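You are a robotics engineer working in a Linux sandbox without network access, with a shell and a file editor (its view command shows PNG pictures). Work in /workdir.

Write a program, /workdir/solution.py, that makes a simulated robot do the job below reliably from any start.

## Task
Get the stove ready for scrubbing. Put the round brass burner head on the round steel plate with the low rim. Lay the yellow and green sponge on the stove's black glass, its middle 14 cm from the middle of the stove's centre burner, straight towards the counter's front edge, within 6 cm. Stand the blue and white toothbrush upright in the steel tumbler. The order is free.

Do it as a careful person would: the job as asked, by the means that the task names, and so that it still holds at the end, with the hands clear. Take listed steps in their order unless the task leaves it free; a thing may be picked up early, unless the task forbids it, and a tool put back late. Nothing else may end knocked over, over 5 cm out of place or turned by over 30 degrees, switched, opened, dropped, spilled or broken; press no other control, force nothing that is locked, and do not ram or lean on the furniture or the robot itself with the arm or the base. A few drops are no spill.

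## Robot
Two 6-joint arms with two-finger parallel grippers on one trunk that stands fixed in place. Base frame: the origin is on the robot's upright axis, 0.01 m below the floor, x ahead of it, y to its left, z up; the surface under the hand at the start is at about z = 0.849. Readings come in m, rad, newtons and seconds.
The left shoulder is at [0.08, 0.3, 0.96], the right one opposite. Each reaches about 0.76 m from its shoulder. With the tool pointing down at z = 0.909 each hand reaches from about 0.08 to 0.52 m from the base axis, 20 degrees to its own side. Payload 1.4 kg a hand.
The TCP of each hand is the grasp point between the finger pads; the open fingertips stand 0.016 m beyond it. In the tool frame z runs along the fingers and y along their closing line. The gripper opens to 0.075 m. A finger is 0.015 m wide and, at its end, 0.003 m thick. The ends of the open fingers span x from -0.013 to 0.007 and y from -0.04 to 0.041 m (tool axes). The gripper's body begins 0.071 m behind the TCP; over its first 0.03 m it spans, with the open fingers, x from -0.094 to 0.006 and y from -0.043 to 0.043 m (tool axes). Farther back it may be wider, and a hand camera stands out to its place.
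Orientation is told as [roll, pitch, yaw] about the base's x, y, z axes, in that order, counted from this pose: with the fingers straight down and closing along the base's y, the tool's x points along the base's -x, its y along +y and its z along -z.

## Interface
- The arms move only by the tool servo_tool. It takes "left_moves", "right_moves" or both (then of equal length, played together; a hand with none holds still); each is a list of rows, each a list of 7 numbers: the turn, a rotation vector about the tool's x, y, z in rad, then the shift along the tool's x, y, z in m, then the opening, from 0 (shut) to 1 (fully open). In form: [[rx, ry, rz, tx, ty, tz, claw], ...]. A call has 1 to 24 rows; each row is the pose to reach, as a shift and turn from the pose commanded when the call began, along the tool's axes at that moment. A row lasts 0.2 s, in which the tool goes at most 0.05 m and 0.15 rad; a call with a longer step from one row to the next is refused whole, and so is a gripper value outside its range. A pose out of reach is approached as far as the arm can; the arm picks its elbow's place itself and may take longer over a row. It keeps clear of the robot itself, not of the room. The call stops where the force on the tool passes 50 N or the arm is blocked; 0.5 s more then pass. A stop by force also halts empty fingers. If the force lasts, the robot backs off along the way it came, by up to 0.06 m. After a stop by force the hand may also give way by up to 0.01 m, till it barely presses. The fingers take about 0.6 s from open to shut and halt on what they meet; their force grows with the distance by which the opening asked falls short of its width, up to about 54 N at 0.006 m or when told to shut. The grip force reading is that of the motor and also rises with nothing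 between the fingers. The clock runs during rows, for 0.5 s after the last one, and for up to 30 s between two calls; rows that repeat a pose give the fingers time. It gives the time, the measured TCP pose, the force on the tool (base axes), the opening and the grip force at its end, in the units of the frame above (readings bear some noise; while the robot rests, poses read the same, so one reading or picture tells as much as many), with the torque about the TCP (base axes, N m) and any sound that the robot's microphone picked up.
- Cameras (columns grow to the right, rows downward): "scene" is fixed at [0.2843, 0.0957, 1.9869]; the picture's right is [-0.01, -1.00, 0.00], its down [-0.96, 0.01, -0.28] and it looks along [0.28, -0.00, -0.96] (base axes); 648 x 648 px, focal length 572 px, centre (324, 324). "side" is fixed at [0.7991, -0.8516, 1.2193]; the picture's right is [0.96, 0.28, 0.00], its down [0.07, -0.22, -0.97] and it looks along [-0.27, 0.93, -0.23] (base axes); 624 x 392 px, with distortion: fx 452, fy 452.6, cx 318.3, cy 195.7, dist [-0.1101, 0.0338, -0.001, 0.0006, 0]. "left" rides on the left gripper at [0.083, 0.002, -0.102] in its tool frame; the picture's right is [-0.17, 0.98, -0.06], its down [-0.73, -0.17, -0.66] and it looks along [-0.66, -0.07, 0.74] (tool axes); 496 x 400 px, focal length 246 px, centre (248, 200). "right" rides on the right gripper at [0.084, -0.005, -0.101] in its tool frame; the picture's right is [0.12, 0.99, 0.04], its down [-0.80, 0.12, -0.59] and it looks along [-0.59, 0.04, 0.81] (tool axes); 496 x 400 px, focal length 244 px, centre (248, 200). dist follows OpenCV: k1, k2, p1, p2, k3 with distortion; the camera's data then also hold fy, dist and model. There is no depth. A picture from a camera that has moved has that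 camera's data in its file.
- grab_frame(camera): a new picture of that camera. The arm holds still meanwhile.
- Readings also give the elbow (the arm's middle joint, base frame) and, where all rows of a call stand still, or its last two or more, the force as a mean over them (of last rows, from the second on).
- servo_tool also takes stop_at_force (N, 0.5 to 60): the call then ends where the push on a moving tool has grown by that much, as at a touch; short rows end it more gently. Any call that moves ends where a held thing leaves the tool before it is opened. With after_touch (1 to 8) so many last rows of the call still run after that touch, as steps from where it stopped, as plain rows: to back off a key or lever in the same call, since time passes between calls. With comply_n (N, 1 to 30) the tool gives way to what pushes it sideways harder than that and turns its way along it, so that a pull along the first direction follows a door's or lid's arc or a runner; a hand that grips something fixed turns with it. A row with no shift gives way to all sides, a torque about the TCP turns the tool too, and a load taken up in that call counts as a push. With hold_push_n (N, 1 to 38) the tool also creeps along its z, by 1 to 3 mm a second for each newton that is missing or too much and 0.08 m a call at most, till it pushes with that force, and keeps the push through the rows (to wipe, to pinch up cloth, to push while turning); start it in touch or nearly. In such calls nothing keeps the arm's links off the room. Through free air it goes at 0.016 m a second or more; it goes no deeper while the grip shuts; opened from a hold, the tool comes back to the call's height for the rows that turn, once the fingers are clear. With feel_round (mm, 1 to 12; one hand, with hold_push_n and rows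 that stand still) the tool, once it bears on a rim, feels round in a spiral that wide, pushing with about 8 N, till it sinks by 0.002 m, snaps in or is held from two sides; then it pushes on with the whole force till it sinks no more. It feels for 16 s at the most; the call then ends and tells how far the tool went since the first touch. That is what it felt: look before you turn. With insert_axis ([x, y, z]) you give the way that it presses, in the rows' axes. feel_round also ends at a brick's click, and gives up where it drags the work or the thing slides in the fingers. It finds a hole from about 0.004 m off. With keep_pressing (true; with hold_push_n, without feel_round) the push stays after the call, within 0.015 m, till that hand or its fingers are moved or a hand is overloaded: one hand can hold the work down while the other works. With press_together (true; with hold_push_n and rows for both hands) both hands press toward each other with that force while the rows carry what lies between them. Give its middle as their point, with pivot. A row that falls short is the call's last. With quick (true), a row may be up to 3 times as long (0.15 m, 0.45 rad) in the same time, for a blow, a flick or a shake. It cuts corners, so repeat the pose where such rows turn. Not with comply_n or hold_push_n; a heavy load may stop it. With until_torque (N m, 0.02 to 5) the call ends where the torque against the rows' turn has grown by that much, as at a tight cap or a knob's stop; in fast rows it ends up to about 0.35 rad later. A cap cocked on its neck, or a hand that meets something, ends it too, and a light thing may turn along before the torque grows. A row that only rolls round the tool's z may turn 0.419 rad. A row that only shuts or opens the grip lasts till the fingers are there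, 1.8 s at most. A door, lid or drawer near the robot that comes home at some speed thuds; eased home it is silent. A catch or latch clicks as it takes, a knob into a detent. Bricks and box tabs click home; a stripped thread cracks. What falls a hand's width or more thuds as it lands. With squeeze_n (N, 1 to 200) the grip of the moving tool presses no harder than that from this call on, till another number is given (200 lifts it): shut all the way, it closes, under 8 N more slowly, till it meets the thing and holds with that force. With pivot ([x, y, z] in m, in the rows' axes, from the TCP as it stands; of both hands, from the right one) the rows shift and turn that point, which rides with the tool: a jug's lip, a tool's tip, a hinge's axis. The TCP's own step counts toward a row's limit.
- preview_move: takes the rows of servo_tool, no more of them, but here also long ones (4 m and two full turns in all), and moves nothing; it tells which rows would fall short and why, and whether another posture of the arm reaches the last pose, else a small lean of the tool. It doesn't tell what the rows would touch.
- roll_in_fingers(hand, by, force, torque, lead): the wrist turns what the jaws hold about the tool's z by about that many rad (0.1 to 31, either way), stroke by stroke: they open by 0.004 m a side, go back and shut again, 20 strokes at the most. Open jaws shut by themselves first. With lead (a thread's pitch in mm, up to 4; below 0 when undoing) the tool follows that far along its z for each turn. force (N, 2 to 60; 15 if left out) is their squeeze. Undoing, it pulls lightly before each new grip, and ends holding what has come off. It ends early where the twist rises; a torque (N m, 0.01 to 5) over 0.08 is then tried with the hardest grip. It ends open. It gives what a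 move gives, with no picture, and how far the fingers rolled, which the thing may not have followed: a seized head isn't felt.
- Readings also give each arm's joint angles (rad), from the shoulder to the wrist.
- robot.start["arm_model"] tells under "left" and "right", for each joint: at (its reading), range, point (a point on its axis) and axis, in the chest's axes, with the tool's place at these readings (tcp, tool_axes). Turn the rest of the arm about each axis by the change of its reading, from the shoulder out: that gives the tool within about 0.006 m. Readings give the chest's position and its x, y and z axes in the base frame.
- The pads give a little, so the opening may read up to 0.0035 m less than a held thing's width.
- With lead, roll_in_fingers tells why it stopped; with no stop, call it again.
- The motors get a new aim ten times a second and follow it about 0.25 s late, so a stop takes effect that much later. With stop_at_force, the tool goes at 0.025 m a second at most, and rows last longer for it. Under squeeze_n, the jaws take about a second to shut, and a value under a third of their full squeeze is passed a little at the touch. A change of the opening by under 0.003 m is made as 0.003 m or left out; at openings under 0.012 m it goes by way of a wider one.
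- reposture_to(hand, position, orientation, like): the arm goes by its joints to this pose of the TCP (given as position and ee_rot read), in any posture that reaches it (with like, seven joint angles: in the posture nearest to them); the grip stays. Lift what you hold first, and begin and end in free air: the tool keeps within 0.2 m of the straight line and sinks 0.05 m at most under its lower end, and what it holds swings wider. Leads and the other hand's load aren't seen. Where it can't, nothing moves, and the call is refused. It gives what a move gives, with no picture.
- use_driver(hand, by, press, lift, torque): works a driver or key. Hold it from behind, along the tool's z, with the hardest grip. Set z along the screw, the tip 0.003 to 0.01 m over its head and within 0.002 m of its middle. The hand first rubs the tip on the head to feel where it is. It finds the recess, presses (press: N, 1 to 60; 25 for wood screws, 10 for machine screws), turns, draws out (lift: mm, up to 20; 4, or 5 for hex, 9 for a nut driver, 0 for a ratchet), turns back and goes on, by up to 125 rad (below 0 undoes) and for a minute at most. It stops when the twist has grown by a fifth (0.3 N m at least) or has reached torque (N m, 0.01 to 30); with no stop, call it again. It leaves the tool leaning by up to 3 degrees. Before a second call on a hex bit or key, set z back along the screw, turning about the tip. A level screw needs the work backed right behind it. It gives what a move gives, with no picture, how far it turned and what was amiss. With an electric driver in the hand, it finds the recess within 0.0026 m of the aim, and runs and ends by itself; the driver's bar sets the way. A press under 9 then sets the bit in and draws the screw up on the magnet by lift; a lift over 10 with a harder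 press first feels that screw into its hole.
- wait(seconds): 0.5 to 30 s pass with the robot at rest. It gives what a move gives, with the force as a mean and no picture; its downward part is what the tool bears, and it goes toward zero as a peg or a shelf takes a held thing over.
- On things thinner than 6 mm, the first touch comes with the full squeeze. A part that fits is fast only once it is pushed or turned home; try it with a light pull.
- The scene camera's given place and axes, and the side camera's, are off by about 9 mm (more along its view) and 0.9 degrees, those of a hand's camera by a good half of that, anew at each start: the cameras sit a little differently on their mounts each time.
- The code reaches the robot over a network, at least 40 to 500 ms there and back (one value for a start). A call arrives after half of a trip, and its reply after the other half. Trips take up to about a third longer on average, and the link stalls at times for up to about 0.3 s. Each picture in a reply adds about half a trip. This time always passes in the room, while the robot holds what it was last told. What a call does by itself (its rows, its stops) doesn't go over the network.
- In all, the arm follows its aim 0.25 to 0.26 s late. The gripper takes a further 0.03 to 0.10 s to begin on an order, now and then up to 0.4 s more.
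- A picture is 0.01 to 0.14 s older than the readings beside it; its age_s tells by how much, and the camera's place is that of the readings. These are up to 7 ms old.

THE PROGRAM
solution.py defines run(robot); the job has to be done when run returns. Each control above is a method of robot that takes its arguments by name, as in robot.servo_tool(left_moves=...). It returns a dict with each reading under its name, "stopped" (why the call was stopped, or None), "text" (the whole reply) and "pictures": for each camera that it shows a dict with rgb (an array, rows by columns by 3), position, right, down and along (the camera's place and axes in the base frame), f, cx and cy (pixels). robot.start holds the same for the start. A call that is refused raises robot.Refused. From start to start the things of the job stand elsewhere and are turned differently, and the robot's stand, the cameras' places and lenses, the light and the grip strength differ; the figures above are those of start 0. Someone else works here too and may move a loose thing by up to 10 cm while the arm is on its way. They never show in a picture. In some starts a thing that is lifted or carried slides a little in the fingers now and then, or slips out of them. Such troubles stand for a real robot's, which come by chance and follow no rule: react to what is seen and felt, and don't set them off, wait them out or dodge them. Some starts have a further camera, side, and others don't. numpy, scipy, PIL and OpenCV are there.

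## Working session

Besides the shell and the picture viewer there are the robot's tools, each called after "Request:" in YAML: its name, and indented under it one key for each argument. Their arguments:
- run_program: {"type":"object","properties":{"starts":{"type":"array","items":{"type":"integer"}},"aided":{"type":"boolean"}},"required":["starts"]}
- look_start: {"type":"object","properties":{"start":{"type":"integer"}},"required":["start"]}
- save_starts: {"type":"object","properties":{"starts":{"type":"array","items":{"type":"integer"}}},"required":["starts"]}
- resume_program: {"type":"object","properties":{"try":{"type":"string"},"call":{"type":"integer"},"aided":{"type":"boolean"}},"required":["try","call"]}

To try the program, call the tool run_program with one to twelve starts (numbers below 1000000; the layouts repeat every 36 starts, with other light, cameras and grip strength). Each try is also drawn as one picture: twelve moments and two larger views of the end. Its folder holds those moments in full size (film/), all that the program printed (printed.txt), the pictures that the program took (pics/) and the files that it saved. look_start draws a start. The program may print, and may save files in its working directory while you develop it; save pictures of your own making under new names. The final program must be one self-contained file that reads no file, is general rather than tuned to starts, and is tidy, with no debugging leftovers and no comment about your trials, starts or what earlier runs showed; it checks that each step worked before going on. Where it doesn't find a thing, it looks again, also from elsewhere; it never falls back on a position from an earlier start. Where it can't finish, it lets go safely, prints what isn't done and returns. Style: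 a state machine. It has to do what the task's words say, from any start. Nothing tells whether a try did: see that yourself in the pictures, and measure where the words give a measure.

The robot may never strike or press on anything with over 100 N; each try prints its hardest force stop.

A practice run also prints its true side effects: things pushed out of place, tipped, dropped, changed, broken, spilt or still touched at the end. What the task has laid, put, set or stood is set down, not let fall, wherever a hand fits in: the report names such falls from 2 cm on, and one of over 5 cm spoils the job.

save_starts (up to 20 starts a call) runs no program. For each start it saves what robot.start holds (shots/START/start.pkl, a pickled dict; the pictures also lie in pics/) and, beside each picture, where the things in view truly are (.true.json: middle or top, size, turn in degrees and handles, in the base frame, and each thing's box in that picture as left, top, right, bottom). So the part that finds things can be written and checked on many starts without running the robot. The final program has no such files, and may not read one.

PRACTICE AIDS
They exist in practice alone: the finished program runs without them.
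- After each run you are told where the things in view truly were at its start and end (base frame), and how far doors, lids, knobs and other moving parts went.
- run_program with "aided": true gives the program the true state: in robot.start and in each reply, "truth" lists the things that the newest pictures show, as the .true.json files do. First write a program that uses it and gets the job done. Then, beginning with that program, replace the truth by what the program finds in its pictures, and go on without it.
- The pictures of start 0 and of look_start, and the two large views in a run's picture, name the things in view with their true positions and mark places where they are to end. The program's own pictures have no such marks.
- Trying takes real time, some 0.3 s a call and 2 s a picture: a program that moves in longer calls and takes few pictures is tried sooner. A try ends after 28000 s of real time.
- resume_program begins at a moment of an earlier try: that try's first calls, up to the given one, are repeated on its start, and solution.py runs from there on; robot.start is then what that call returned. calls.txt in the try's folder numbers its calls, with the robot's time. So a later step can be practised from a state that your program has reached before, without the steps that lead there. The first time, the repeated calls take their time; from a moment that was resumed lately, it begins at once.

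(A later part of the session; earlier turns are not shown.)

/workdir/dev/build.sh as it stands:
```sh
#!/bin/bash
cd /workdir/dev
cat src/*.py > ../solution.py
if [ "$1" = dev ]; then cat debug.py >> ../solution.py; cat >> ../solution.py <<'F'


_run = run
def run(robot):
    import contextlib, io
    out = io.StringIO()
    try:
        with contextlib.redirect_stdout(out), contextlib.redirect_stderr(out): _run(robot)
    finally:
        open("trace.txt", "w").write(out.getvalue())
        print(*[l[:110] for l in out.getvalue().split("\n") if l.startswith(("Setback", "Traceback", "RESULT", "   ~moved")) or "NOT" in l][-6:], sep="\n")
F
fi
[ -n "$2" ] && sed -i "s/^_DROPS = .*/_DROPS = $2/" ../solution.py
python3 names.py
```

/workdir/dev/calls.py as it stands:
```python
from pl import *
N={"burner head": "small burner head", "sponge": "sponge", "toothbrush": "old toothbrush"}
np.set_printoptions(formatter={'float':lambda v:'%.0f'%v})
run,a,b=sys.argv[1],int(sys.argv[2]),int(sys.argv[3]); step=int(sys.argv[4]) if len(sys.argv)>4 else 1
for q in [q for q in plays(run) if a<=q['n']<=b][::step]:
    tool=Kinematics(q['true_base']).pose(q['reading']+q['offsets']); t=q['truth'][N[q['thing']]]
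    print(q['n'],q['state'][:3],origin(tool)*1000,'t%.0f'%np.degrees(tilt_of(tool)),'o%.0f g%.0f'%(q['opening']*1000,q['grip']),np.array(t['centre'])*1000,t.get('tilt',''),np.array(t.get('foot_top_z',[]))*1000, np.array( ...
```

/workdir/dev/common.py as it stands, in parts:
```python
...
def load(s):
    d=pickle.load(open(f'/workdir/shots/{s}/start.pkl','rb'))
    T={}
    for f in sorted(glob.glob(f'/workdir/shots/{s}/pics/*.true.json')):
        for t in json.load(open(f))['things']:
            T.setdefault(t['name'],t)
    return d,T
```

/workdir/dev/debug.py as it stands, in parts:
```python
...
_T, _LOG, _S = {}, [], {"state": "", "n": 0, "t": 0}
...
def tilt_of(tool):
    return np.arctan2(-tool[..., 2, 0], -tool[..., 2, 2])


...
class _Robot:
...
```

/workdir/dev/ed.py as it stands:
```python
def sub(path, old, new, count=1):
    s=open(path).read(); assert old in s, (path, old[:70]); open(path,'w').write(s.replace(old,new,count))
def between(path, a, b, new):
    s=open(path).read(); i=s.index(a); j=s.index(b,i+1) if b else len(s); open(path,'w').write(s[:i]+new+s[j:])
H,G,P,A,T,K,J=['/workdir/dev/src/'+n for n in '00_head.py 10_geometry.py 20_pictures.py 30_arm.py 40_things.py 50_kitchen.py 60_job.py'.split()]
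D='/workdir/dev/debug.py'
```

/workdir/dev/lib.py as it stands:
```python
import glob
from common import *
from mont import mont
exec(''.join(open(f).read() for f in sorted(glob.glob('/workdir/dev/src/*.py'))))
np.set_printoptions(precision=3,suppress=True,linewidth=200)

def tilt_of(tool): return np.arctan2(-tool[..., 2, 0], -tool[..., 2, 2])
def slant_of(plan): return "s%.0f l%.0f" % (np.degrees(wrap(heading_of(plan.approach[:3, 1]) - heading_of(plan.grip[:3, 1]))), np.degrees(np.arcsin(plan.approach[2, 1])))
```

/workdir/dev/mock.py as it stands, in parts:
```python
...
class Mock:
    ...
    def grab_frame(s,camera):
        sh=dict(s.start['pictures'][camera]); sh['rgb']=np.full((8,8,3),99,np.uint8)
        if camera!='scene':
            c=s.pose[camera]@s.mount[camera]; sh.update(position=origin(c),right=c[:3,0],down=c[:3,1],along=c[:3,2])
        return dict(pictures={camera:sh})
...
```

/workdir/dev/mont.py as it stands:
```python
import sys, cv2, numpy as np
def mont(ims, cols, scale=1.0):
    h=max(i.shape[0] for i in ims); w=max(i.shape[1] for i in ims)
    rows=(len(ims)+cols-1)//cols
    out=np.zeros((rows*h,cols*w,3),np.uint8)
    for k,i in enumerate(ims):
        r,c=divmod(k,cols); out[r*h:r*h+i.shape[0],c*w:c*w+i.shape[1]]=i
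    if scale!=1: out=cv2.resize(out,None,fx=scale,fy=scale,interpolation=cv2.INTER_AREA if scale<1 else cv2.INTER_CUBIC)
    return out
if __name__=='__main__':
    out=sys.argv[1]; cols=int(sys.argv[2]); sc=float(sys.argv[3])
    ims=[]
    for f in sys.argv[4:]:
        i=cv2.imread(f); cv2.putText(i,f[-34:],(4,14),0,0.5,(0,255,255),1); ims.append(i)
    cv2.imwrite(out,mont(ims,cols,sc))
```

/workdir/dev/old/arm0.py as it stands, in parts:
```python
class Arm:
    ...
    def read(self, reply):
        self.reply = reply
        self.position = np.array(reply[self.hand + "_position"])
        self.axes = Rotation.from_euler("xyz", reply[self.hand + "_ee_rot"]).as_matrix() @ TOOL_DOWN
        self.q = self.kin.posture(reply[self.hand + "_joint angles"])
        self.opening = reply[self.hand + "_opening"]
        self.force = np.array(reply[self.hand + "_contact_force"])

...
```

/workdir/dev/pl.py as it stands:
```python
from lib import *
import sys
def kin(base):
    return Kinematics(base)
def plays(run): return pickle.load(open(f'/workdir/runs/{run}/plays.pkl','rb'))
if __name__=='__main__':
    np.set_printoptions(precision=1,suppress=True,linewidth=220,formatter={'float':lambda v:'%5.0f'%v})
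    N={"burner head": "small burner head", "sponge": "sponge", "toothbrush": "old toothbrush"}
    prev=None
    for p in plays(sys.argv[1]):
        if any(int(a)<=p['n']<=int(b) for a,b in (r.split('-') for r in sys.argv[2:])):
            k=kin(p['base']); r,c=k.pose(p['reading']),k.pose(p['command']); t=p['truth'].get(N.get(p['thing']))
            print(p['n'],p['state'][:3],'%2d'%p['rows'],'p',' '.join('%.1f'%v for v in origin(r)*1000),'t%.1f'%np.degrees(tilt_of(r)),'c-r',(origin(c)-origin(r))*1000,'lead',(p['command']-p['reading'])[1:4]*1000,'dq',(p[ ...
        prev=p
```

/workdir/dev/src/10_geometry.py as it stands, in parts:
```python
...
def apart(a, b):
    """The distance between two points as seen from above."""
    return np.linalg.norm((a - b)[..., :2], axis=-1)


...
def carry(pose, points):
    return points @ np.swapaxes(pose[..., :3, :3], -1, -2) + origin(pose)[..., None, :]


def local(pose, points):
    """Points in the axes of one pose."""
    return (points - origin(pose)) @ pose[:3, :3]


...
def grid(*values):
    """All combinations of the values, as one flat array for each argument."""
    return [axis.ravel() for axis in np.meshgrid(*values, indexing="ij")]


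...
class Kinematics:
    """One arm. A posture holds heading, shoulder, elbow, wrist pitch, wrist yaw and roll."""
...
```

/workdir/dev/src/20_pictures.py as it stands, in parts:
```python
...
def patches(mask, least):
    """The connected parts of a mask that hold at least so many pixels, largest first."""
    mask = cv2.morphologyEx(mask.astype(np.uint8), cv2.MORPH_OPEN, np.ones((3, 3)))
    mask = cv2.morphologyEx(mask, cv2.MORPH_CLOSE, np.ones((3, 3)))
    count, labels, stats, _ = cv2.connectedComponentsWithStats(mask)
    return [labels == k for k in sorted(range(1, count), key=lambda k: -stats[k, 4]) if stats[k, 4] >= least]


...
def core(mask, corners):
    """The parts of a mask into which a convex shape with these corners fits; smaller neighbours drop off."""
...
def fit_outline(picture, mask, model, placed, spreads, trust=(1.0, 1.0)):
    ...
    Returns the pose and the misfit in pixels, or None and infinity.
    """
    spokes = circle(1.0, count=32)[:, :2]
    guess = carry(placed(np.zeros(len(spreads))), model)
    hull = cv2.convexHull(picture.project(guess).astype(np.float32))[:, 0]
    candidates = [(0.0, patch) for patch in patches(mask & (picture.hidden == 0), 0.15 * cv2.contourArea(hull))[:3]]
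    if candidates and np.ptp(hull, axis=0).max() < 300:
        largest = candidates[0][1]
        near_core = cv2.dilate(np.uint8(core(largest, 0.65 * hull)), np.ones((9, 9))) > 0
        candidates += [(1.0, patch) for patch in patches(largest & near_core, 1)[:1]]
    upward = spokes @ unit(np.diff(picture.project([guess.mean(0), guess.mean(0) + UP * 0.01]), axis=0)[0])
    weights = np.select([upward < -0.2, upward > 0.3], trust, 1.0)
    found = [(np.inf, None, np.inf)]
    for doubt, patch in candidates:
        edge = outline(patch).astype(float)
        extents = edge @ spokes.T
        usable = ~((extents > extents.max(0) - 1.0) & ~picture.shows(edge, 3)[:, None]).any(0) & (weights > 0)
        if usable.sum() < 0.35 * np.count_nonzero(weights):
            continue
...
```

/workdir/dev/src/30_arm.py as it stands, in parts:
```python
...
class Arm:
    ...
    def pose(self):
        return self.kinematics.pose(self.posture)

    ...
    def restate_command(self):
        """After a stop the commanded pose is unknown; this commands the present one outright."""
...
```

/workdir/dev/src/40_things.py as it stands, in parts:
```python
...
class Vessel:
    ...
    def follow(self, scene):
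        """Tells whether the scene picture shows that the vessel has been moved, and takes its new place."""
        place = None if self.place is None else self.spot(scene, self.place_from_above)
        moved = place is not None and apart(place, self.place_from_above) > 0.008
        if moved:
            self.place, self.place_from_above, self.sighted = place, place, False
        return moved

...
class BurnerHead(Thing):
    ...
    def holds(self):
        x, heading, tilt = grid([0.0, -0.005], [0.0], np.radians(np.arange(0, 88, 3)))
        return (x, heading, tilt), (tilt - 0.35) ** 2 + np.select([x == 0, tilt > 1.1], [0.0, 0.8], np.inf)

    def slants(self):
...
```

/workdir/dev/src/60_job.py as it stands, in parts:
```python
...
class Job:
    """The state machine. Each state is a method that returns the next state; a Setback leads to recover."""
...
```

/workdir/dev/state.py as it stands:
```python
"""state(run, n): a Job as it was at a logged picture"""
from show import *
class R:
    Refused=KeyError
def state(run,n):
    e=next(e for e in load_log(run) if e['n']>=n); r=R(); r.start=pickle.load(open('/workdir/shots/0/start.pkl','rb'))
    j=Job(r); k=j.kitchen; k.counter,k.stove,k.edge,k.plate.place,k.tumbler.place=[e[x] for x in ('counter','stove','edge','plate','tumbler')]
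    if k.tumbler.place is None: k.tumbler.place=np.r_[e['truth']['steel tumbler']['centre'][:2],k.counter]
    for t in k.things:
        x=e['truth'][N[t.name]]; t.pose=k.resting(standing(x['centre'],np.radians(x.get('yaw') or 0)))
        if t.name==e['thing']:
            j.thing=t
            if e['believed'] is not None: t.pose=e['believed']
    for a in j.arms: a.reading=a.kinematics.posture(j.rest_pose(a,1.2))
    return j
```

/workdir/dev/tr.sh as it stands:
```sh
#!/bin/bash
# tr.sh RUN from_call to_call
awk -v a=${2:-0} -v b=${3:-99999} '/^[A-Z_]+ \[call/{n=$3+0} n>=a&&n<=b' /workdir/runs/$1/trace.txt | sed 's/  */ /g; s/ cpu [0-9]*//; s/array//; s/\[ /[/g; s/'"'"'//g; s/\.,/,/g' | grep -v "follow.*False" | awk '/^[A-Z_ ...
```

Request:
resume_program:
  try: "022_start65"
  call: 61
  aided: true

```text
start 65: the program crashed; ended at 110 s after 0 calls; force stops 0; side effects: none; picture: runs/023_start65/film.png
truly, at the start (base frame, m): small burner head middle [0.734, 0.021, 0.947], turned -94.0 degrees; steel plate middle [0.484, -0.164, 0.848], turned -169.0 degrees; sponge middle [0.601, 0.052, 0.851]; gas stove middle [0.889, 0.011, 0.892], turned -94.0 degrees; old toothbrush middle [0.404, -0.435, 0.843], turned -5.0 degrees; steel tumbler middle [0.573, -0.447, 0.881], turned 27.0 degrees; top stove unit pan drawer middle [0.612, -0.105, 0.715], slid to 0.0 (shut 0.0, open 0.475); large burner knob middle [0.676, 0.09, 0.894], turned to 0.0 degrees (shut 0.0, open 170.0); medium burner knob middle [0.666, -0.042, 0.894], turned to 0.0 degrees (shut 0.0, open 170.0); small burner knob middle [0.671, 0.024, 0.894], turned to 0.0 degrees (shut 0.0, open 170.0); medium burner drip tray middle [0.791, -0.227, 0.933], turned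 -94.0 degrees; large burner drip tray middle [0.827, 0.257, 0.933], turned -94.0 degrees; right vessel cupboard door middle [0.446, 0.34, 0.45], turned to 0.0 degrees (shut 0.0, open 108.0)
truly, at the end (base frame, m): small burner head middle [0.779, -0.047, 0.947], turned -93.0 degrees; steel plate middle [0.484, -0.164, 0.848], turned -169.0 degrees; sponge middle [0.601, 0.052, 0.851]; gas stove middle [0.889, 0.011, 0.892], turned -94.0 degrees; old toothbrush middle [0.404, -0.435, 0.843], turned -5.0 degrees; steel tumbler middle [0.573, -0.447, 0.881], turned 27.0 degrees
truly, parts that move: top stove unit pan drawer slides from 0 (shut) to 475 (open) mm: 0 at the start, 0 to 0 on the way, 0 at the end; large burner knob turns from 0 (shut) to 170 (open) degrees: 0 at the start, 0 to 0 on the way, 0 at the end; medium burner knob turns from 0 (shut) to 170 (open) degrees: 0 at the start, 0 to 0 on the way, 0 at the end; small burner knob turns from 0 (shut) to 170 (open) degrees: 0 at the start, 0 to 0 on the way, 0 at the end; right vessel cupboard door turns from 0 (shut) to 108 (open) degrees: 0 at the start, 0 to 0 on the way, 0 at the end

Traceback (most recent call last):
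  File "solution.py", line 1967, in run
    with contextlib.redirect_stdout(out), contextlib.redirect_stderr(out): _run(robot)
                                                                           ~~~~^^^^^^^
  File "solution.py", line 1948, in run
    job = _S["job"] = Job(_Robot(robot))
                      ~~~^^^^^^^^^^^^^^^
  File "solution.py", line 1343, in __init__
    self.arms = [Arm(robot, "left"), Arm(robot, "right")]
                 ~~~^^^^^^^^^^^^^^^
  File "solution.py", line 559, in __init__
    self.told_mount = self.mount = inverse(self.pose) @ camera_pose(robot.start["pictures"][hand])
                                                                    ~~~~~~~~~~~~~~~~~~~~~~~^^^^^^
KeyError: 'left'
```

```bash
cd /workdir/dev; tail -32 debug.py | cut -c1-220; python3 - <<'E'
from state import *
j=state('022_start65',61)
print([a.home.round(4).tolist() for a in j.arms])
E
grep -c "def drag" src/60_job.py
```

```text
_PLAYS = []
_wrap(Arm, "play", lambda r, a, c, **k: _PLAYS.append(dict(n=_S["n"], t=_S["t"], state=_S["state"], hand=a.hand, base=a.nominal.base, true_base=a.kinematics.base, offsets=a.offsets, rows=len(c), command=a.command, readin
      force=a.reply[a.hand + "_contact_force"], grip=a.reply[a.hand + "_grip_force"], held=_S["job"].grip is not None, thing=_S["job"].thing and _S["job"].thing.name, truth={n: _T.get(n) for n in (*_N.values(), "steel tu


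_DROPS = []
_follow = Arm.follow
def _drop_follow(a, waypoints, pace=1.0):
    j = _S["job"]; rng = _S.setdefault("rng", np.random.default_rng(int(abs(a.robot.start["left_position"][2]) * 1e6 + a.robot.start["pictures"]["scene"]["f"] * 100)))
    if _S["state"] == "transport" and j.grip is not None and j.thing.name in _DROPS and j.plan.stopover is None:
        _DROPS.remove(j.thing.name); W = np.array([a.posture, *waypoints]); s = rng.uniform(.1, .9) * (len(W) - 1); i = int(s)
        _follow(a, [*W[1:i + 1], W[i] + (W[i + 1] - W[i]) * (s - i)], pace)
        a.set_claw(j.thing.claw, rows=3); a.set_claw(0.0, rows=3)
        raise Setback("test drop of the " + j.thing.name)
    _follow(a, waypoints, pace)
Arm.follow = _drop_follow


def run(robot):
    job = _S["job"] = Job(_Robot(robot))
    try:
        job.run()
    except Exception:
        print(traceback.format_exc())
    k = job.kitchen
    if "gas stove" in _T and k.edge is not None:
        st = _T["gas stove"]; burner = np.array(st["centre"]) + level(np.radians(st["yaw"] + 90)) * .034; c = lambda n: np.array(_T[n]["centre"])
        print("RESULT head %.0f z%.0f t%s | sponge %.0f b%.0f z%.0f | brush %.0f z%.0f t%s tumbler t%s" % (1000 * apart(c("small burner head"), c("steel plate")), 1000 * (c("small burner head") - c("steel plate"))[2], _T
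              1000 * apart(c("sponge"), burner - k.edge[:3, 0] * .14), 1000 * apart(c("sponge"), burner), 1000 * (c("sponge")[2] - st["foot_top_z"][0]), 1000 * apart(c("old toothbrush"), c("steel tumbler")), 1000 * (c("o
    pickle.dump(_LOG, open("log.pkl", "wb"))
    pickle.dump(_PLAYS, open("plays.pkl", "wb"))
[[-0.0049, 0.462, 1.6295, 1.0451, 0.007, 0.0031], [-0.0074, 0.4654, 1.6306, 1.0406, -0.007, -0.0034]]
1
```

```bash
cd /workdir/dev; python3 - <<'E'
from ed import *
sub(D,'''    job = _S["job"] = Job(_Robot(robot))
''','''    resumed = robot.start.get("t", 1) > 0.5
    if resumed:
        model = robot.start.get("arm_model")
        robot.start = dict(robot.wait(seconds=0.5), arm_model=model)
        robot.start["pictures"] = {c: robot.grab_frame(camera=c)["pictures"][c] for c in ("left", "right", "scene")}
    job = _S["job"] = Job(_Robot(robot))
    if resumed:
        for a in job.arms:
            a.home = np.array([0, 0.464, 1.63, 1.043, 0, 0]); a.command_known = False; a.restate_command()
''')
E
./build.sh dev
```

```text
(no output)
```

Request:
resume_program:
  try: "022_start65"
  call: 61
  aided: true

```text
start 65: the program ran to its end; ended at 781 s after 426 calls; force stops 0; side effects: none; picture: runs/024_start65/film.png
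truly, at the start (base frame, m): small burner head middle [0.734, 0.021, 0.947], turned -94.0 degrees; steel plate middle [0.484, -0.164, 0.848], turned -169.0 degrees; sponge middle [0.601, 0.052, 0.851]; gas stove middle [0.889, 0.011, 0.892], turned -94.0 degrees; old toothbrush middle [0.404, -0.435, 0.843], turned -5.0 degrees; steel tumbler middle [0.573, -0.447, 0.881], turned 27.0 degrees; top stove unit pan drawer middle [0.612, -0.105, 0.715], slid to 0.0 (shut 0.0, open 0.475); large burner knob middle [0.676, 0.09, 0.894], turned to 0.0 degrees (shut 0.0, open 170.0); medium burner knob middle [0.666, -0.042, 0.894], turned to 0.0 degrees (shut 0.0, open 170.0); small burner knob middle [0.671, 0.024, 0.894], turned to 0.0 degrees (shut 0.0, open 170.0); medium burner drip tray middle [0.791, -0.227, 0.933], turned -94.0 degrees; large burner drip tray middle [0.827, 0.257, 0.933], turned -94.0 degrees; right vessel cupboard door middle [0.446, 0.34, 0.45], turned to 0.0 degrees (shut 0.0, open 108.0)
truly, at the end (base frame, m): small burner head middle [0.697, -0.06, 0.947], turned -100.0 degrees; steel plate middle [0.484, -0.164, 0.848], turned -169.0 degrees; sponge middle [0.754, 0.012, 0.951]; gas stove middle [0.889, 0.011, 0.892], turned -94.0 degrees; old toothbrush middle [0.594, -0.455, 0.933], turned -24.0 degrees; steel tumbler middle [0.573, -0.447, 0.881], turned 27.0 degrees
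truly, parts that move: top stove unit pan drawer slides from 0 (shut) to 475 (open) mm: 0 at the start, 0 to 0 on the way, 0 at the end; large burner knob turns from 0 (shut) to 170 (open) degrees: 0 at the start, 0 to 0 on the way, 0 at the end; medium burner knob turns from 0 (shut) to 170 (open) degrees: 0 at the start, 0 to 0 on the way, 0 at the end; small burner knob turns from 0 (shut) to 170 (open) degrees: 0 at the start, 0 to 0 on the way, 0 at the end; right vessel cupboard door turns from 0 (shut) to 108 (open) degrees: 0 at the start, 0 to 0 on the way, 0 at the end; lighter button slides from 0 (shut) to 16 (open) mm: -0 at the start, -0 to -0 on the way, -0 at the end
Setback: the burner head is not where it was seen
Setback: the burner head is not where it was seen
Setback: the burner head is not where it was seen
Setback: the burner head or its place is not to be found
The burner head is NOT on the plate.
RESULT head 237 z99 t0 | sponge 31 b169 z116 | brush 22 z98 t83 tumbler t0 | tries 19 7 1
```

```bash
cd /workdir/dev; W=150 ./tr.sh 024_start65 25 110 | cut -c1-620 | grep -v "^RECOV" | head -14; python3 calls.py 024_start65 44 62; python3 show.py 024_start65 list | tr -d "' " | cut -c170-520
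```

```text
SURVE 26: found plate [-2.6 -5.7] tumbler [-3.7 -1.6] | burner err [-4. -9.5 -3.1] | sponge err [-0.9 -7.8 -2.6] | toothb err [-1.7 -0.2 -2.6] yaw 2;
CHOOS 28: plan burner head None;
DRAG 28: settle 0 miss [0.7 2.1 0.7]; aim True misfit 2.09 scale 0.999 err [8.8 5. -7.1]; settle 0 miss [-0.1 -0.8 1.3]; aim True misfit 1.37 scale 1.001 err [6.8 0.8 -3. ]; settle 0 miss [-1.7 2.6 0.8]; touch 1.7 miss [-0.6 -2.4 -1.9] z: 975.1/1 975.3/2 974.7/1 974.8/0; ~moved small burner head [0.782, -0.046, 0.947] [0.728, -0.046, 0.947] call 44;
SURVE 46: found plate [-2.6 -5.7] tumbler [-3.7 -1.6] | burner err [-2.6 -10.7 -3.1] | sponge err [-1.4 -8. -2.6] | toothb err [-1.7 -0.2 -2.6] yaw 2;
CHOOS 49: plan burner head (cost 2.19, right, tilt 66, x -0.004, q, ([20, 62, 42, 10, -0, -0.]), skew 0 lean 0, stop, None);
APPRO 49: aim True misfit 0.48 scale 0.999 err [10.3 4. -7.6]; anchor [-10.3 -11.8 3.6]; follow 0.125 True [0.80, 0.24];
CHOOS 55: plan burner head (cost 3.85, right, tilt 69, x -0.009, q, ([21, 65, 40, 5, -0, 0.]), skew 0 lean 0, stop, None);
APPRO 55: aim True misfit 1.00 scale 1.003 err [-43.4 -18.2 8.1]; anchor [-10.3 -11.8 3.6];
CHOOS 59: plan burner head (cost 1.27, right, tilt 60, x -0.005, q, ([21, 57, 46, 17, -0, -0.]), skew 0 lean 0, stop, None);
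APPRO 59: aim True misfit 0.80 scale 0.999 err [-29. -14.7 4.9]; anchor [-10.3 -11.8 3.6];
CHOOS 64: plan burner head (cost 1.59, right, tilt 63, x -0.004, q, ([21, 60, 43, 14, 0, -0.]), skew 0 lean 0, stop, None);
APPRO 64: aim True misfit 0.47 scale 0.999 err [-2.9 -12.3 -1.7]; anchor [-10.3 -11.8 3.6]; follow 0.125 True [0.78, 0.24];
CHOOS 69: plan burner head (cost 2.85, right, tilt 69, x -0.004, q, ([21, 65, 39, 6, 0, -0.]), skew 0 lean 0, stop, None);
44 dra [713 -45 977] t-2 o30 g0 [728 -46 947] 0 [935 959] 
45 dra [712 -45 980] t-5 o30 g0 [728 -46 947] 0 [935 959] 
46 dra [711 -44 1016] t-4 o30 g0 [728 -46 947] 0 [935 959] 
48 sur [128 -559 1063] t17 o30 g0 [728 -46 947] 0 [935 959] 
50 app [127 -559 1062] t17 o75 g0 [728 -46 947] 0 [935 959] 
52 app [610 -83 1019] t58 o75 g0 [728 -46 947] 0 [935 959] 
56 app [600 -94 1023] t58 o75 g0 [728 -46 947] 0 [935 959] 
57 app [619 -79 1028] t52 o75 g0 [728 -46 947] 0 [935 959] 
60 app [619 -79 1028] t52 o75 g0 [728 -46 947] 0 [935 959] 
61 app [613 -74 1025] t51 o75 g0 [728 -46 947] 0 [935 959] 
,drag,r),(49,surve,s),(53,appro,r),(54,appro,s),(55,appro,s),(58,appro,r),(59,appro,s),(62,appro,r),(63,appro,s),(64,appro,s),(67,appro,r),(68,appro,s),(69,appro,s),(72,appro,r),(73,appro,s),(74,appro,s),(77,appro,r),(78,appro,s),(79,appro,s),(82,appro,r),(83,appro,s),(84,appro,s),(87,align,r),(89,align,r),(109,surve,s),(113,appro,r),(114,appro,s),(
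```

```bash
cd /workdir/dev; W=130 ./tr.sh 024_start65 84 150 | cut -c1-420 | grep -v "^RECOV\|^CHOO\|^SURV" | head -9; cat fitshow.py | head -30; python3 fitshow.py 024_start65:53,024_start65:58,024_start65:62,024_start65:87,024_start65:89,024_start65:113 3 1
```

```text
ALIGN 84: settle 0 miss [-2.5 0.4 -1.3]; aim True misfit 0.66 scale 1.000 err [2.5 -10.3 -0.4]; settle 0 miss [-2. 0.2 -0.3]; aim True misfit 0.63 scale 1.000 err [2.1 -10.4 -0.3];
GRASP 89: touch 2.3 miss [4.4 -0.4 -4.5] z: 982.2/0 974.3/-2 965.6/0 962.6/2 952.6/2 947.8/0 942.9/-1 942.8/0 942.3/0 942.3/1 942.7/1; shut 1 0.0680 44.5;
TRANS 102: target [469.6 -172.3 858.2] tilt 43 q [19. 19. 121. -4. 1. 1.] room 0.025; !call 103 servo_tool stopped in row 7 (right hand): the held thing left the tool; the commanded pose is now the measured one [sto;Setback: the right arm stopped short (stopped in row 7 (right hand): the held thing left the tool; the commanded pose is now the m;
APPRO 109: aim True misfit 0.48 scale 0.999 err [8.5 3.3 -5.8]; anchor [-9.7 -9.6 2.2]; follow 0.125 True [0.80, 0.16];
APPRO 115: aim True misfit 0.32 scale 1.000 err [-1.8 -5.6 -3.7]; anchor [-9.7 -9.6 2.2]; follow 0.125 True [0.79, 0.18];
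APPRO 119: aim True misfit 0.34 scale 1.000 err [-1.7 -5.4 -4. ]; anchor [-9.7 -9.6 2.2]; follow 0.125 True [0.81, 0.18];
APPRO 123: aim True misfit 0.32 scale 1.000 err [-1.8 -5.6 -3.9]; anchor [-9.7 -9.6 2.2]; follow 0.125 True [0.79, 0.20];
APPRO 127: aim True misfit 0.39 scale 1.000 err [-2.1 -5.7 -3.6]; anchor [-9.7 -9.6 2.2];
"""fitshow.py run:n,... cols scale"""
from show import *
ims=[]; cache={}
for a in sys.argv[1].split(','):
    run,n=a.split(':'); 
    if run not in cache: cache={run:load_log(run)}
    e=next(e for e in cache[run] if e['n']>=int(n)); p=pic(e); im=draw(e,False)
    if e['cam']!='scene' and e['believed'] is not None and e['grip'] is None:
        t=C[e['thing']](Kitchen([])); t.pose=e['believed']; t.evidence=9; ok=t.aim(p)
        m=t.mask(p.rgb); cs,_=cv2.findContours(m.astype(np.uint8),cv2.RETR_LIST,cv2.CHAIN_APPROX_NONE); cv2.drawContours(im,cs,-1,(255,0,0),1)
        cv2.polylines(im,[cv2.convexHull(p.project(carry(t.pose,t.model)).astype(np.int32))],True,(255,0,255) if ok else (0,255,255),1)
    if e['cam']=='scene':
        c=np.array(e['truth'][sys.argv[4] if len(sys.argv)>4 else 'steel tumbler']['centre']); u,v=p.project(c).astype(int); im=cv2.resize(cv2.getRectSubPix(p.raw,(124,100),(float(u),float(v))),(496,400),interpolation=cv2.INTER_CUBIC)
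    ims.append(cv2.resize(im[...,::-1],(496,400)))
cv2.imwrite('m1.png',mont(ims,int(sys.argv[2]),float(sys.argv[3])))
```

View /workdir/dev/m1.png

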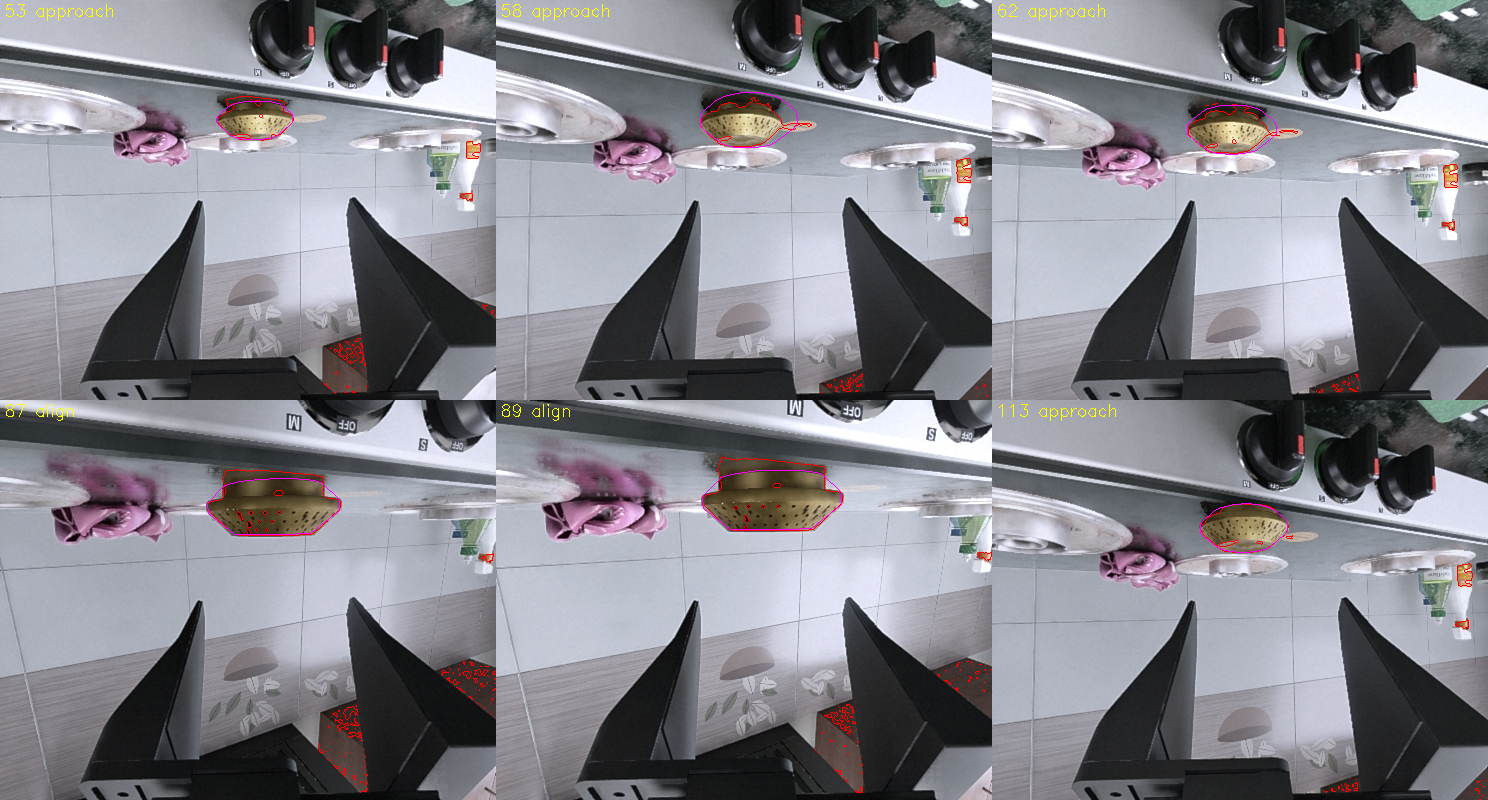

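```bash
cd /workdir/dev; python3 - <<'E'
from ed import *
sub(P,'''        near_core = cv2.dilate(np.uint8(core(largest, 0.65 * hull)), np.ones((9, 9))) > 0
        candidates += [(1.0, patch) for patch in patches(largest & near_core, 1)[:1]]
''','''        for doubt, share, fringe in ((0.1, 0.35, 5), (1.0, 0.65, 9)):
            near_core = cv2.dilate(np.uint8(core(largest, share * hull)), np.ones((fringe, fringe))) > 0
            candidates += [(doubt, patch) for patch in patches(largest & near_core, 1)[:1]]
''')
sub(T,'apart(place, self.place_from_above) > 0.008','apart(place, self.place_from_above) > 0.003 + 0.14 * self.radius')
E
./build.sh dev; cat aims.py; W=110 ./tr.sh 024_start65 128 260 | cut -c1-300 | grep -v "^RECOV\|^SURV" | grep -v "plan sponge" | head -22
```

```text
"""aims.py THING RUNS: re-run aim on all logged hand pictures"""
from show import *
name=sys.argv[1]; N={"burner head": "small burner head", "sponge": "sponge", "toothbrush": "old toothbrush"}
np.set_printoptions(formatter={'float':lambda v:'%.0f'%v})
for run in sys.argv[2:]:
    run=run.split('/')[-1]; out=[]
    for e in load_log(run):
        if e['cam']!='scene' and e['thing']==name and e['believed'] is not None and e['grip'] is None and e['state'] in('approach','align') and len(out)<4:
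            t=C[name](Kitchen([])); t.pose=e['believed']; t.evidence=9
            import lib; f=lib.fit_outline; r=[]
            lib.fit_outline=lambda *a: (r.append(f(*a)),r[-1])[1]
            ok=t.aim(pic(e)); lib.fit_outline=f
            out.append('%.1f %s h%.0f'%(r[-1][1],(origin(t.pose)-e['truth'][N[name]]['centre'])[:2]*1000,np.degrees(heading_of(t.pose[:3,0]))))
    print(run,*out,sep=' | ')

ALIGN 131: settle 1 miss [-0.2 -0.5 -2.9]; aim True misfit 0.70 scale 1.000 err [-2. -5.9 -0.7]; settle 1 miss [-3.8 -0.1 -3.2]; aim True misfit 0.71 scale 1.000 err [-1.5 -7.9 0.2]; settle 3 miss [3.9 -0.7 1.8]; aim True misfit 0.64 scale 1.000 err [-1.7 -8.2 -0.5];
GRASP 141: touch 1.0 miss [4.4 1.1 -5.1] z: 982.2/2 973.6/1 962.9/1 952.8/-0 945.5/-1 944.8/1 945.8/1 943.8/2 943.1/1 94; shut 1 0.0669 44.1; !call 153 servo_tool stopped in row 5 (right hand): the held thing left the tool; the commanded pose is now t;Setback: the right arm stopped short (stopped in
CHOOS 159: plan burner head (cost 1.61, right, tilt 57, x -0.005, q, ([20, 60, 40, 23, -0, -0.]), skew 0 lean 0, stop, N;
APPRO 159: aim True misfit 0.55 scale 0.999 err [9.3 3.2 -7. ]; anchor [-9.5 -8.7 3.1]; follow 0.125 True [0.80, 0.21];
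CHOOS 165: plan burner head (cost 2.10, right, tilt 63, x -0.004, q, ([21, 59, 47, 11, 0, -0.]), skew 0 lean 0, stop, No;
APPRO 165: aim True misfit 0.29 scale 1.000 err [-0.3 -4.3 -2.9]; anchor [-9.5 -8.7 3.1];
ALIGN 169: settle 0 miss [-3.2 -0.7 -0.9]; aim True misfit 0.71 scale 1.000 err [-0.6 -7.2 0.3]; settle 2 miss [-0.2 0.1 -1.4]; aim True misfit 0.72 scale 1.000 err [-1.7 -7.6 0.4];
GRASP 175: touch 2.1 miss [3.6 0.4 -2. ] z: 971.2/-1 960.2/1 946.6/-2 944.6/-2 944.4/0 944.2/-0 944.4/-0; shut 1 0.0673 45.1; !call 184 servo_tool stopped in row 5 (right hand): the held thing left the tool; the commanded pose is now t;Setback: the right arm stopped short (stopped in row 5 (right ha
APPRO 190: aim True misfit 0.17 scale 1.014 err [-4.4 -4.4 -0.4];
ALIGN 195: settle 0 miss [-0.2 -0.8 0.2]; aim True misfit 0.13 scale 1.009 err [1. -5.7 0.4];
APPRO 198: aim True misfit 0.09 scale 1.026 err [-1.9 -2.3 0.4];
ALIGN 202: settle 1 miss [0. -0.9 -1.2]; aim True misfit 0.13 scale 1.011 err [0.3 -3.3 0. ]; settle 2 miss [-2. 0.2 0.2]; aim True misfit 0.11 scale 1.017 err [1.6 -4. 0. ];
APPRO 209: aim True misfit 0.09 scale 1.029 err [-1.4 -1.7 -0.7];
ALIGN 213: settle 0 miss [-0.4 0.9 0.9]; aim True misfit 0.18 scale 1.032 err [1.2 -3.6 -1. ];
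GRASP 216: touch 16.7 miss [12.4 4.9 10.1] z: 885.8/1 876.6/0 874.4/1 873.8/1 873.8/1;Setback: the fingers dont get down beside the sponge;
APPRO 225: aim True misfit 0.15 scale 1.031 err [-3.6 -3. -0.8];
ALIGN 230: settle 1 miss [3.7 -1. -0.1]; aim True misfit 0.16 scale 1.007 err [0.1 -3.7 0.2];
APPRO 234: aim True misfit 0.09 scale 1.031 err [-1.9 -1.8 0.2];
ALIGN 238: settle 1 miss [4.5 -1.1 -0.3]; aim True misfit 0.13 scale 1.025 err [-0.2 -3.3 0.1]; settle 2 miss [-0.1 1.1 1.2]; aim True misfit 0.17 scale 1.025 err [1.1 -4.7 -0.5];
APPRO 245: aim True misfit 0.11 scale 1.029 err [-1.3 -1.9 -0.2];
ALIGN 249: settle 0 miss [0.9 0.3 0.2]; aim True misfit 0.15 scale 1.027 err [2.2 -3.7 -0.4];
```

```bash
cd /workdir/dev; python3 calls.py 024_start65 99 104; python3 calls.py 024_start65 150 154;  python3 calls.py 024_start65 181 185; cat touch.py; python3 touch.py ../runs/019_* ../runs/02[12]_* 2>&1 | grep -i burner | cut -c1-170
```

```text
99 gra [727 -57 948] t71 o75 g0 [728 -46 947] 0 [935 959] 
100 gra [727 -57 949] t71 o75 g0 [728 -46 947] 0 [935 959] 
101 gra [728 -57 949] t71 o68 g44 [728 -46 947] 0 [935 959] 
102 gra [727 -57 962] t69 o68 g44 [727 -47 959] 2 [945 973] 
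104 rec [655 -91 998] t66 o0 g0 [704 -56 947] 0 [935 959] 
150 gra [705 -64 948] t65 o74 g0 [704 -56 947] 0 [935 959] 
151 gra [705 -64 949] t65 o74 g0 [704 -56 947] 0 [935 959] 
152 gra [705 -63 949] t65 o67 g44 [704 -56 947] 0 [935 959] 
154 rec [706 -63 976] t65 o0 g12 [700 -59 947] 0 [935 959] 
181 gra [698 -67 950] t63 o75 g0 [700 -59 947] 0 [935 959] 
182 gra [698 -67 950] t63 o75 g0 [700 -59 947] 0 [935 959] 
183 gra [698 -67 950] t63 o67 g45 [700 -59 947] 0 [935 959] 
185 rec [699 -66 985] t64 o0 g14 [697 -60 947] 0 [935 959] 
import re,sys,glob,numpy as np
rows={}
for f in sys.argv[1:]:
    thing=None; st=''
    for l in open(f+'/trace.txt'):
        if re.match(r'[A-Z_]+ \[call',l): st=l.split()[0]
        m=re.match(r'   plan (\w+).*tilt (-?\d+).*skew (-?\d+) lean (-?\d+)',l)
        if m: thing=m[1]; info='t%s s%s l%s'%m.groups()[1:]
        if l.startswith('   touch') and st=='GRASP':
            z=np.array([float(x.split('/')[0]) for x in l.split('z:')[1].split()]); h=float(l.split()[1]); d=-np.diff(z); free=z[1:]-z.min()>6
            last='%s %s h%.0f %s'%(f.split('/')[-1][1:].replace('_start',':'),info,h,'min%.1f'%d[free].min() if free.any() else '')
        if l.startswith('   shut'): rows.setdefault(thing,[]).append(last+' o%.0f'%(1000*float(l.split()[2])))
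for k,v in rows.items(): print(k,*v,sep=' | ')
burner | 19:22 t60 s0 l0 h1  o68 | 19:25 t78 s0 l0 h2 min9.9 o67 | 19:27 t75 s0 l0 h-0 min4.1 o66 | 19:28 t45 s0 l0 h4 min-0.9 o67 | 19:29 t72 s0 l0 h0 min1.0 o67 | 19:30
```

```bash
cd /workdir/dev; cat > hgrip.py <<'E'
"""where the head's rim lies on the pads at each grasp (tool x, depth from the tip), by the last aim; * = lost"""
from pl import *
import pickle
rows=[]
for run in sorted(sys.argv[1:]):
    run=run.split('/')[-1]
    try: P=plays(run); L=pickle.load(open(f'../runs/{run}/log.pkl','rb')); tr=open(f'../runs/{run}/trace.txt').read().split('\n')
    except Exception: continue
    import re
    errs={}; last=None
    for l in tr:
        m=re.match(r'   aim True.*err \[(.*?)\]',l)
        if m: last=np.array(m[1].split(),float)/1000
        m=re.match(r'GRASP \[call (\d+)',l)
        if m: errs[int(m[1])]=last
    for i,p in enumerate(P):
        if p['thing']=='burner head' and p['state']=='grasp' and p['grip']>25 and P[i-1]['grip']<10 and p['opening']>.05:
            e=errs[max(k for k in errs if k<p['n'])]; q=P[i-1]
            T=Kinematics(q['true_base']).pose(q['reading']+q['offsets']); c=np.array(q['truth']['small burner head']['centre'])+e-[0,0,.0015]
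            tip=carry(T,np.array([[.007,0,.016]]))[0]; a=local(T,c); c2=c.copy(); c2[2]=tip[2]+.0105; b=local(T,c2)
            k=i+1
            while k<len(P)-1 and .05<P[k]['opening']<.0715: k+=1
            rows.append((np.degrees(tilt_of(T)),'%s t%.0f x%.0f/%.0f d%.0f o%.1f%s'%(run[1:].replace('_start',':'),np.degrees(tilt_of(T)),a[0]*1e3,b[0]*1e3,16-b[2]*1e3,p['opening']*1e3,' ****' if P[k]['opening']<.05 else '')))
print(*[r[1] for r in sorted(rows)],sep=' | ')
E
python3 hgrip.py ../runs/01[6-9]_* ../runs/02[124]_*
```

```text
18:23 t10 x-0/1 d10 o67.7 | 18:21 t25 x-5/1 d9 o67.0 | 16:13 t36 x1/1 d8 o67.7 | 22:38 t37 x1/2 d9 o67.7 | 19:34 t37 x2/-0 d8 o68.0 | 19:34 t37 x3/1 d9 o67.6 **** | 22:41 t39 x-1/0 d8 o68.3 | 22:43 t42 x4/2 d10 o68.0 | 19:28 t47 x7/4 d12 o66.8 | 19:30 t49 x10/9 d18 o67.1 | 22:41 t53 x7/4 d14 o67.2 **** | 22:39 t53 x7/5 d14 o67.2 | 19:32 t54 x6/5 d15 o67.3 | 16:26 t54 x8/6 d17 o66.7 | 18:21 t54 x2/1 d9 o67.9 **** | 16:9 t56 x5/3 d13 o67.1 | 21:44 t56 x6/5 d15 o66.7 | 16:17 t58 x4/2 d12 o67.0 | 16:14 t58 x3/3 d13 o67.9 | 21:23 t59 x3/3 d14 o67.2 | 19:31 t59 x6/4 d16 o65.0 | 22:58 t60 x2/2 d13 o67.7 | 22:59 t60 x4/3 d15 o67.1 | 19:22 t60 x3/2 d13 o67.9 | 18:23 t61 x3/1 d11 o67.4 **** | 21:22 t61 x5/3 d15 o67.6 | 16:24 t61 x3/2 d13 o67.1 | 24:65 t63 x4/2 d14 o67.3 **** | 16:15 t63 x5/4 d18 o66.9 | 18:22 t64 x2/2 d13 o68.1 | 16:22 t64 x3/2 d14 o68.1 | 24:65 t65 x5/3 d17 o66.9 **** | 22:42 t66 x3/3 d16 o67.1 | 21:52 t67 x3/2 d16 o67.3 | 16:18 t68 x1/2 d15 o67.6 | 21:40 t68 x3/2 d17 o66.8 | 18:20 t69 x2/-0 d11 o67.8 | 21:36 t70 x2/1 d15 o67.3 | 18:15 t70 x3/1 d13 o67.6 | 19:35 t70 x4/2 d16 o65.5 | 18:20 t70 x1/0 d13 o67.8 **** | 24:65 t71 x2/0 d13 o68.0 **** | 19:33 t71 x3/2 d18 o67.0 | 18:19 t73 x-1/-0 d12 o67.7 | 19:29 t73 x2/2 d18 o67.2 | 16:1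 t74 x-4/0 d14 o67.1 | 22:37 t76 x0/1 d18 o67.0 | 19:27 t76 x-1/-1 d12 o66.0 | 22:61 t77 x1/0 d17 o67.3 | 21:25 t79 x0/-0 d18 o66.9 | 21:29 t79 x2/-0 d18 o67.0 | 19:25 t79 x0/-1 d12 o67.3
```

```bash
cd /workdir/dev; python3 - <<'E'
from ed import *
sub(T,'''        x, heading, tilt = grid([0.0, -0.005], [0.0], np.radians(np.arange(0, 88, 3)))
        return (x, heading, tilt), (tilt - 0.35) ** 2 + np.select([x == 0, tilt > 1.1], [0.0, 0.8], np.inf)
''','''        """Fingers that lie flat slide on a little as they land, so they aim short."""
        short, heading, tilt = grid([0.0, 0.003], [0.0], np.radians(np.arange(0, 88, 3)))
        costs = (tilt - 0.35) ** 2 + np.select([short == 0, tilt > 1.1], [0.0, 0.8], np.inf)
        return (-short - 0.003 * (tilt > 0.75), heading, tilt), costs
''')
E
./build.sh dev; W=130 ./tr.sh 024_start65 335 375 | cut -c1-330 | grep -v "^RECOV" | tail -n +3| head -8;  python3 show.py 024_start65 list | tr -d "' " | grep -o "(3[3-6][0-9],[a-z]*,[lr])" | tr '\n' ' '; python3 calls.py 024_start65 216 223; grep "plan sponge" ../runs/024_start65/trace.txt | cut -c1-150; grep -h "plan sponge\|beside the sp" ../runs/021_start29/trace.txt | cut -c1-150
```

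```text
CHOOS 337: plan burner head (cost 1.86, right, tilt 57, x -0.005, q, ([20, 58, 42, 22, -0, -0.]), skew 0 lean 0, stop, None);
APPRO 337: aim False misfit 2.73 scale 1.003 err [-1.1 -9.2 -3.1]; aim False misfit 2.70 scale 1.004 err [-1.1 -9.2 -3.1];Setback: the burner head is not where it was seen;
SURVE 344: found plate [-2.6 -5.7] tumbler [-3.7 -1.6] | burner err [-1.1 -9.2 -3.1] | sponge DONE err [-4.6 -7.5 -2.6] | toothb DONE None;
CHOOS 346: plan burner head (cost 1.90, right, tilt 57, x -0.005, q, ([20, 58, 42, 22, -0, -0.]), skew 0 lean 0, stop, None);
APPRO 346: aim False misfit 2.89 scale 1.003 err [-1.1 -9.2 -3.1]; aim False misfit 2.69 scale 1.004 err [-1.1 -9.2 -3.1];Setback: the burner head is not where it was seen;
SURVE 353: found plate [-2.6 -5.7] tumbler [-3.7 -1.6] | burner None | sponge DONE err [-4.4 -7.6 -2.6] | toothb DONE None;
SEARC 356: found plate [-2.6 -5.7] tumbler [-3.7 -1.6] | burner None | sponge DONE err [-4.4 -7.6 -2.6] | toothb DONE None; found plate [-2.6 -5.7] tumbler [-3.7 -1.6] | burner None | sponge DONE err [-4.4 -7.6 -2.6] | toothb DONE None; matches 21 of 7 pictures; found plate [-2.6 -5.7] tumbler [-3.7 -1.6] | burner None | sponge 
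(332,appro,r) (334,appro,r) (341,appro,r) (343,appro,r) (350,appro,r) (352,appro,r) (359,searc,r) (364,searc,l) (366,searc,l) (368,searc,l) 217 gra [591 21 888] t48 o75 g0 [601 52 851]  [] 
218 gra [590 20 878] t48 o75 g0 [601 52 851]  [] 
219 gra [591 20 876] t48 o75 g0 [601 52 851]  [] 
220 gra [592 21 876] t48 o75 g0 [601 52 851]  [] 
221 gra [592 21 876] t48 o75 g0 [601 52 851]  [] 
222 rec [591 20 912] t48 o75 g0 [601 52 851]  [] 
   plan sponge ('cost 13.22', 'right', 'tilt 48', 'x -0.028', 'q', array([ 26.,  56.,  62.,  19., -27., -41.]), 'skew 0 lean -11', 'stop', None)
   plan sponge ('cost 15.21', 'right', 'tilt 48', 'x -0.028', 'q', array([ 27.,  53.,  66.,  15., -24., -43.]), 'skew 0 lean -16', 'stop', None)
   plan sponge ('cost 16.49', 'right', 'tilt 48', 'x -0.028', 'q', array([ 29.,  52.,  69.,  11., -18., -37.]), 'skew -7 lean -16', 'stop', None)
   plan sponge ('cost 13.71', 'right', 'tilt 48', 'x -0.028', 'q', array([ 27.,  56.,  62.,  19., -26., -40.]), 'skew 0 lean -11', 'stop', array([430.
   plan sponge ('cost 14.51', 'right', 'tilt 48', 'x -0.028', 'q', array([ 28.,  54.,  64.,  15., -20., -33.]), 'skew -7 lean -11', 'stop', None)
   plan sponge ('cost 15.22', 'right', 'tilt 48', 'x -0.028', 'q', array([ 27.,  53.,  67.,  14., -23., -42.]), 'skew 0 lean -16', 'stop', None)
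   plan sponge ('cost 16.78', 'right', 'tilt 48', 'x -0.028', 'q', array([ 29.,  52.,  69.,  11., -17., -36.]), 'skew -7 lean -16', 'stop', None)
   plan sponge ('cost 12.67', 'right', 'tilt 48', 'x -0.028', 'q', array([ 27.,  54.,  65.,  15., -23., -42.]), 'skew 0 lean -16', 'stop', None)
   plan sponge ('cost 11.85', 'right', 'tilt 48', 'x -0.028', 'q', array([ 27.,  58.,  58.,  21., -26., -40.]), 'skew 0 lean -11', 'stop', None)
   plan sponge ('cost 13.06', 'right', 'tilt 48', 'x -0.028', 'q', array([ 27.,  54.,  64.,  16., -24., -43.]), 'skew 0 lean -16', 'stop', None)
```

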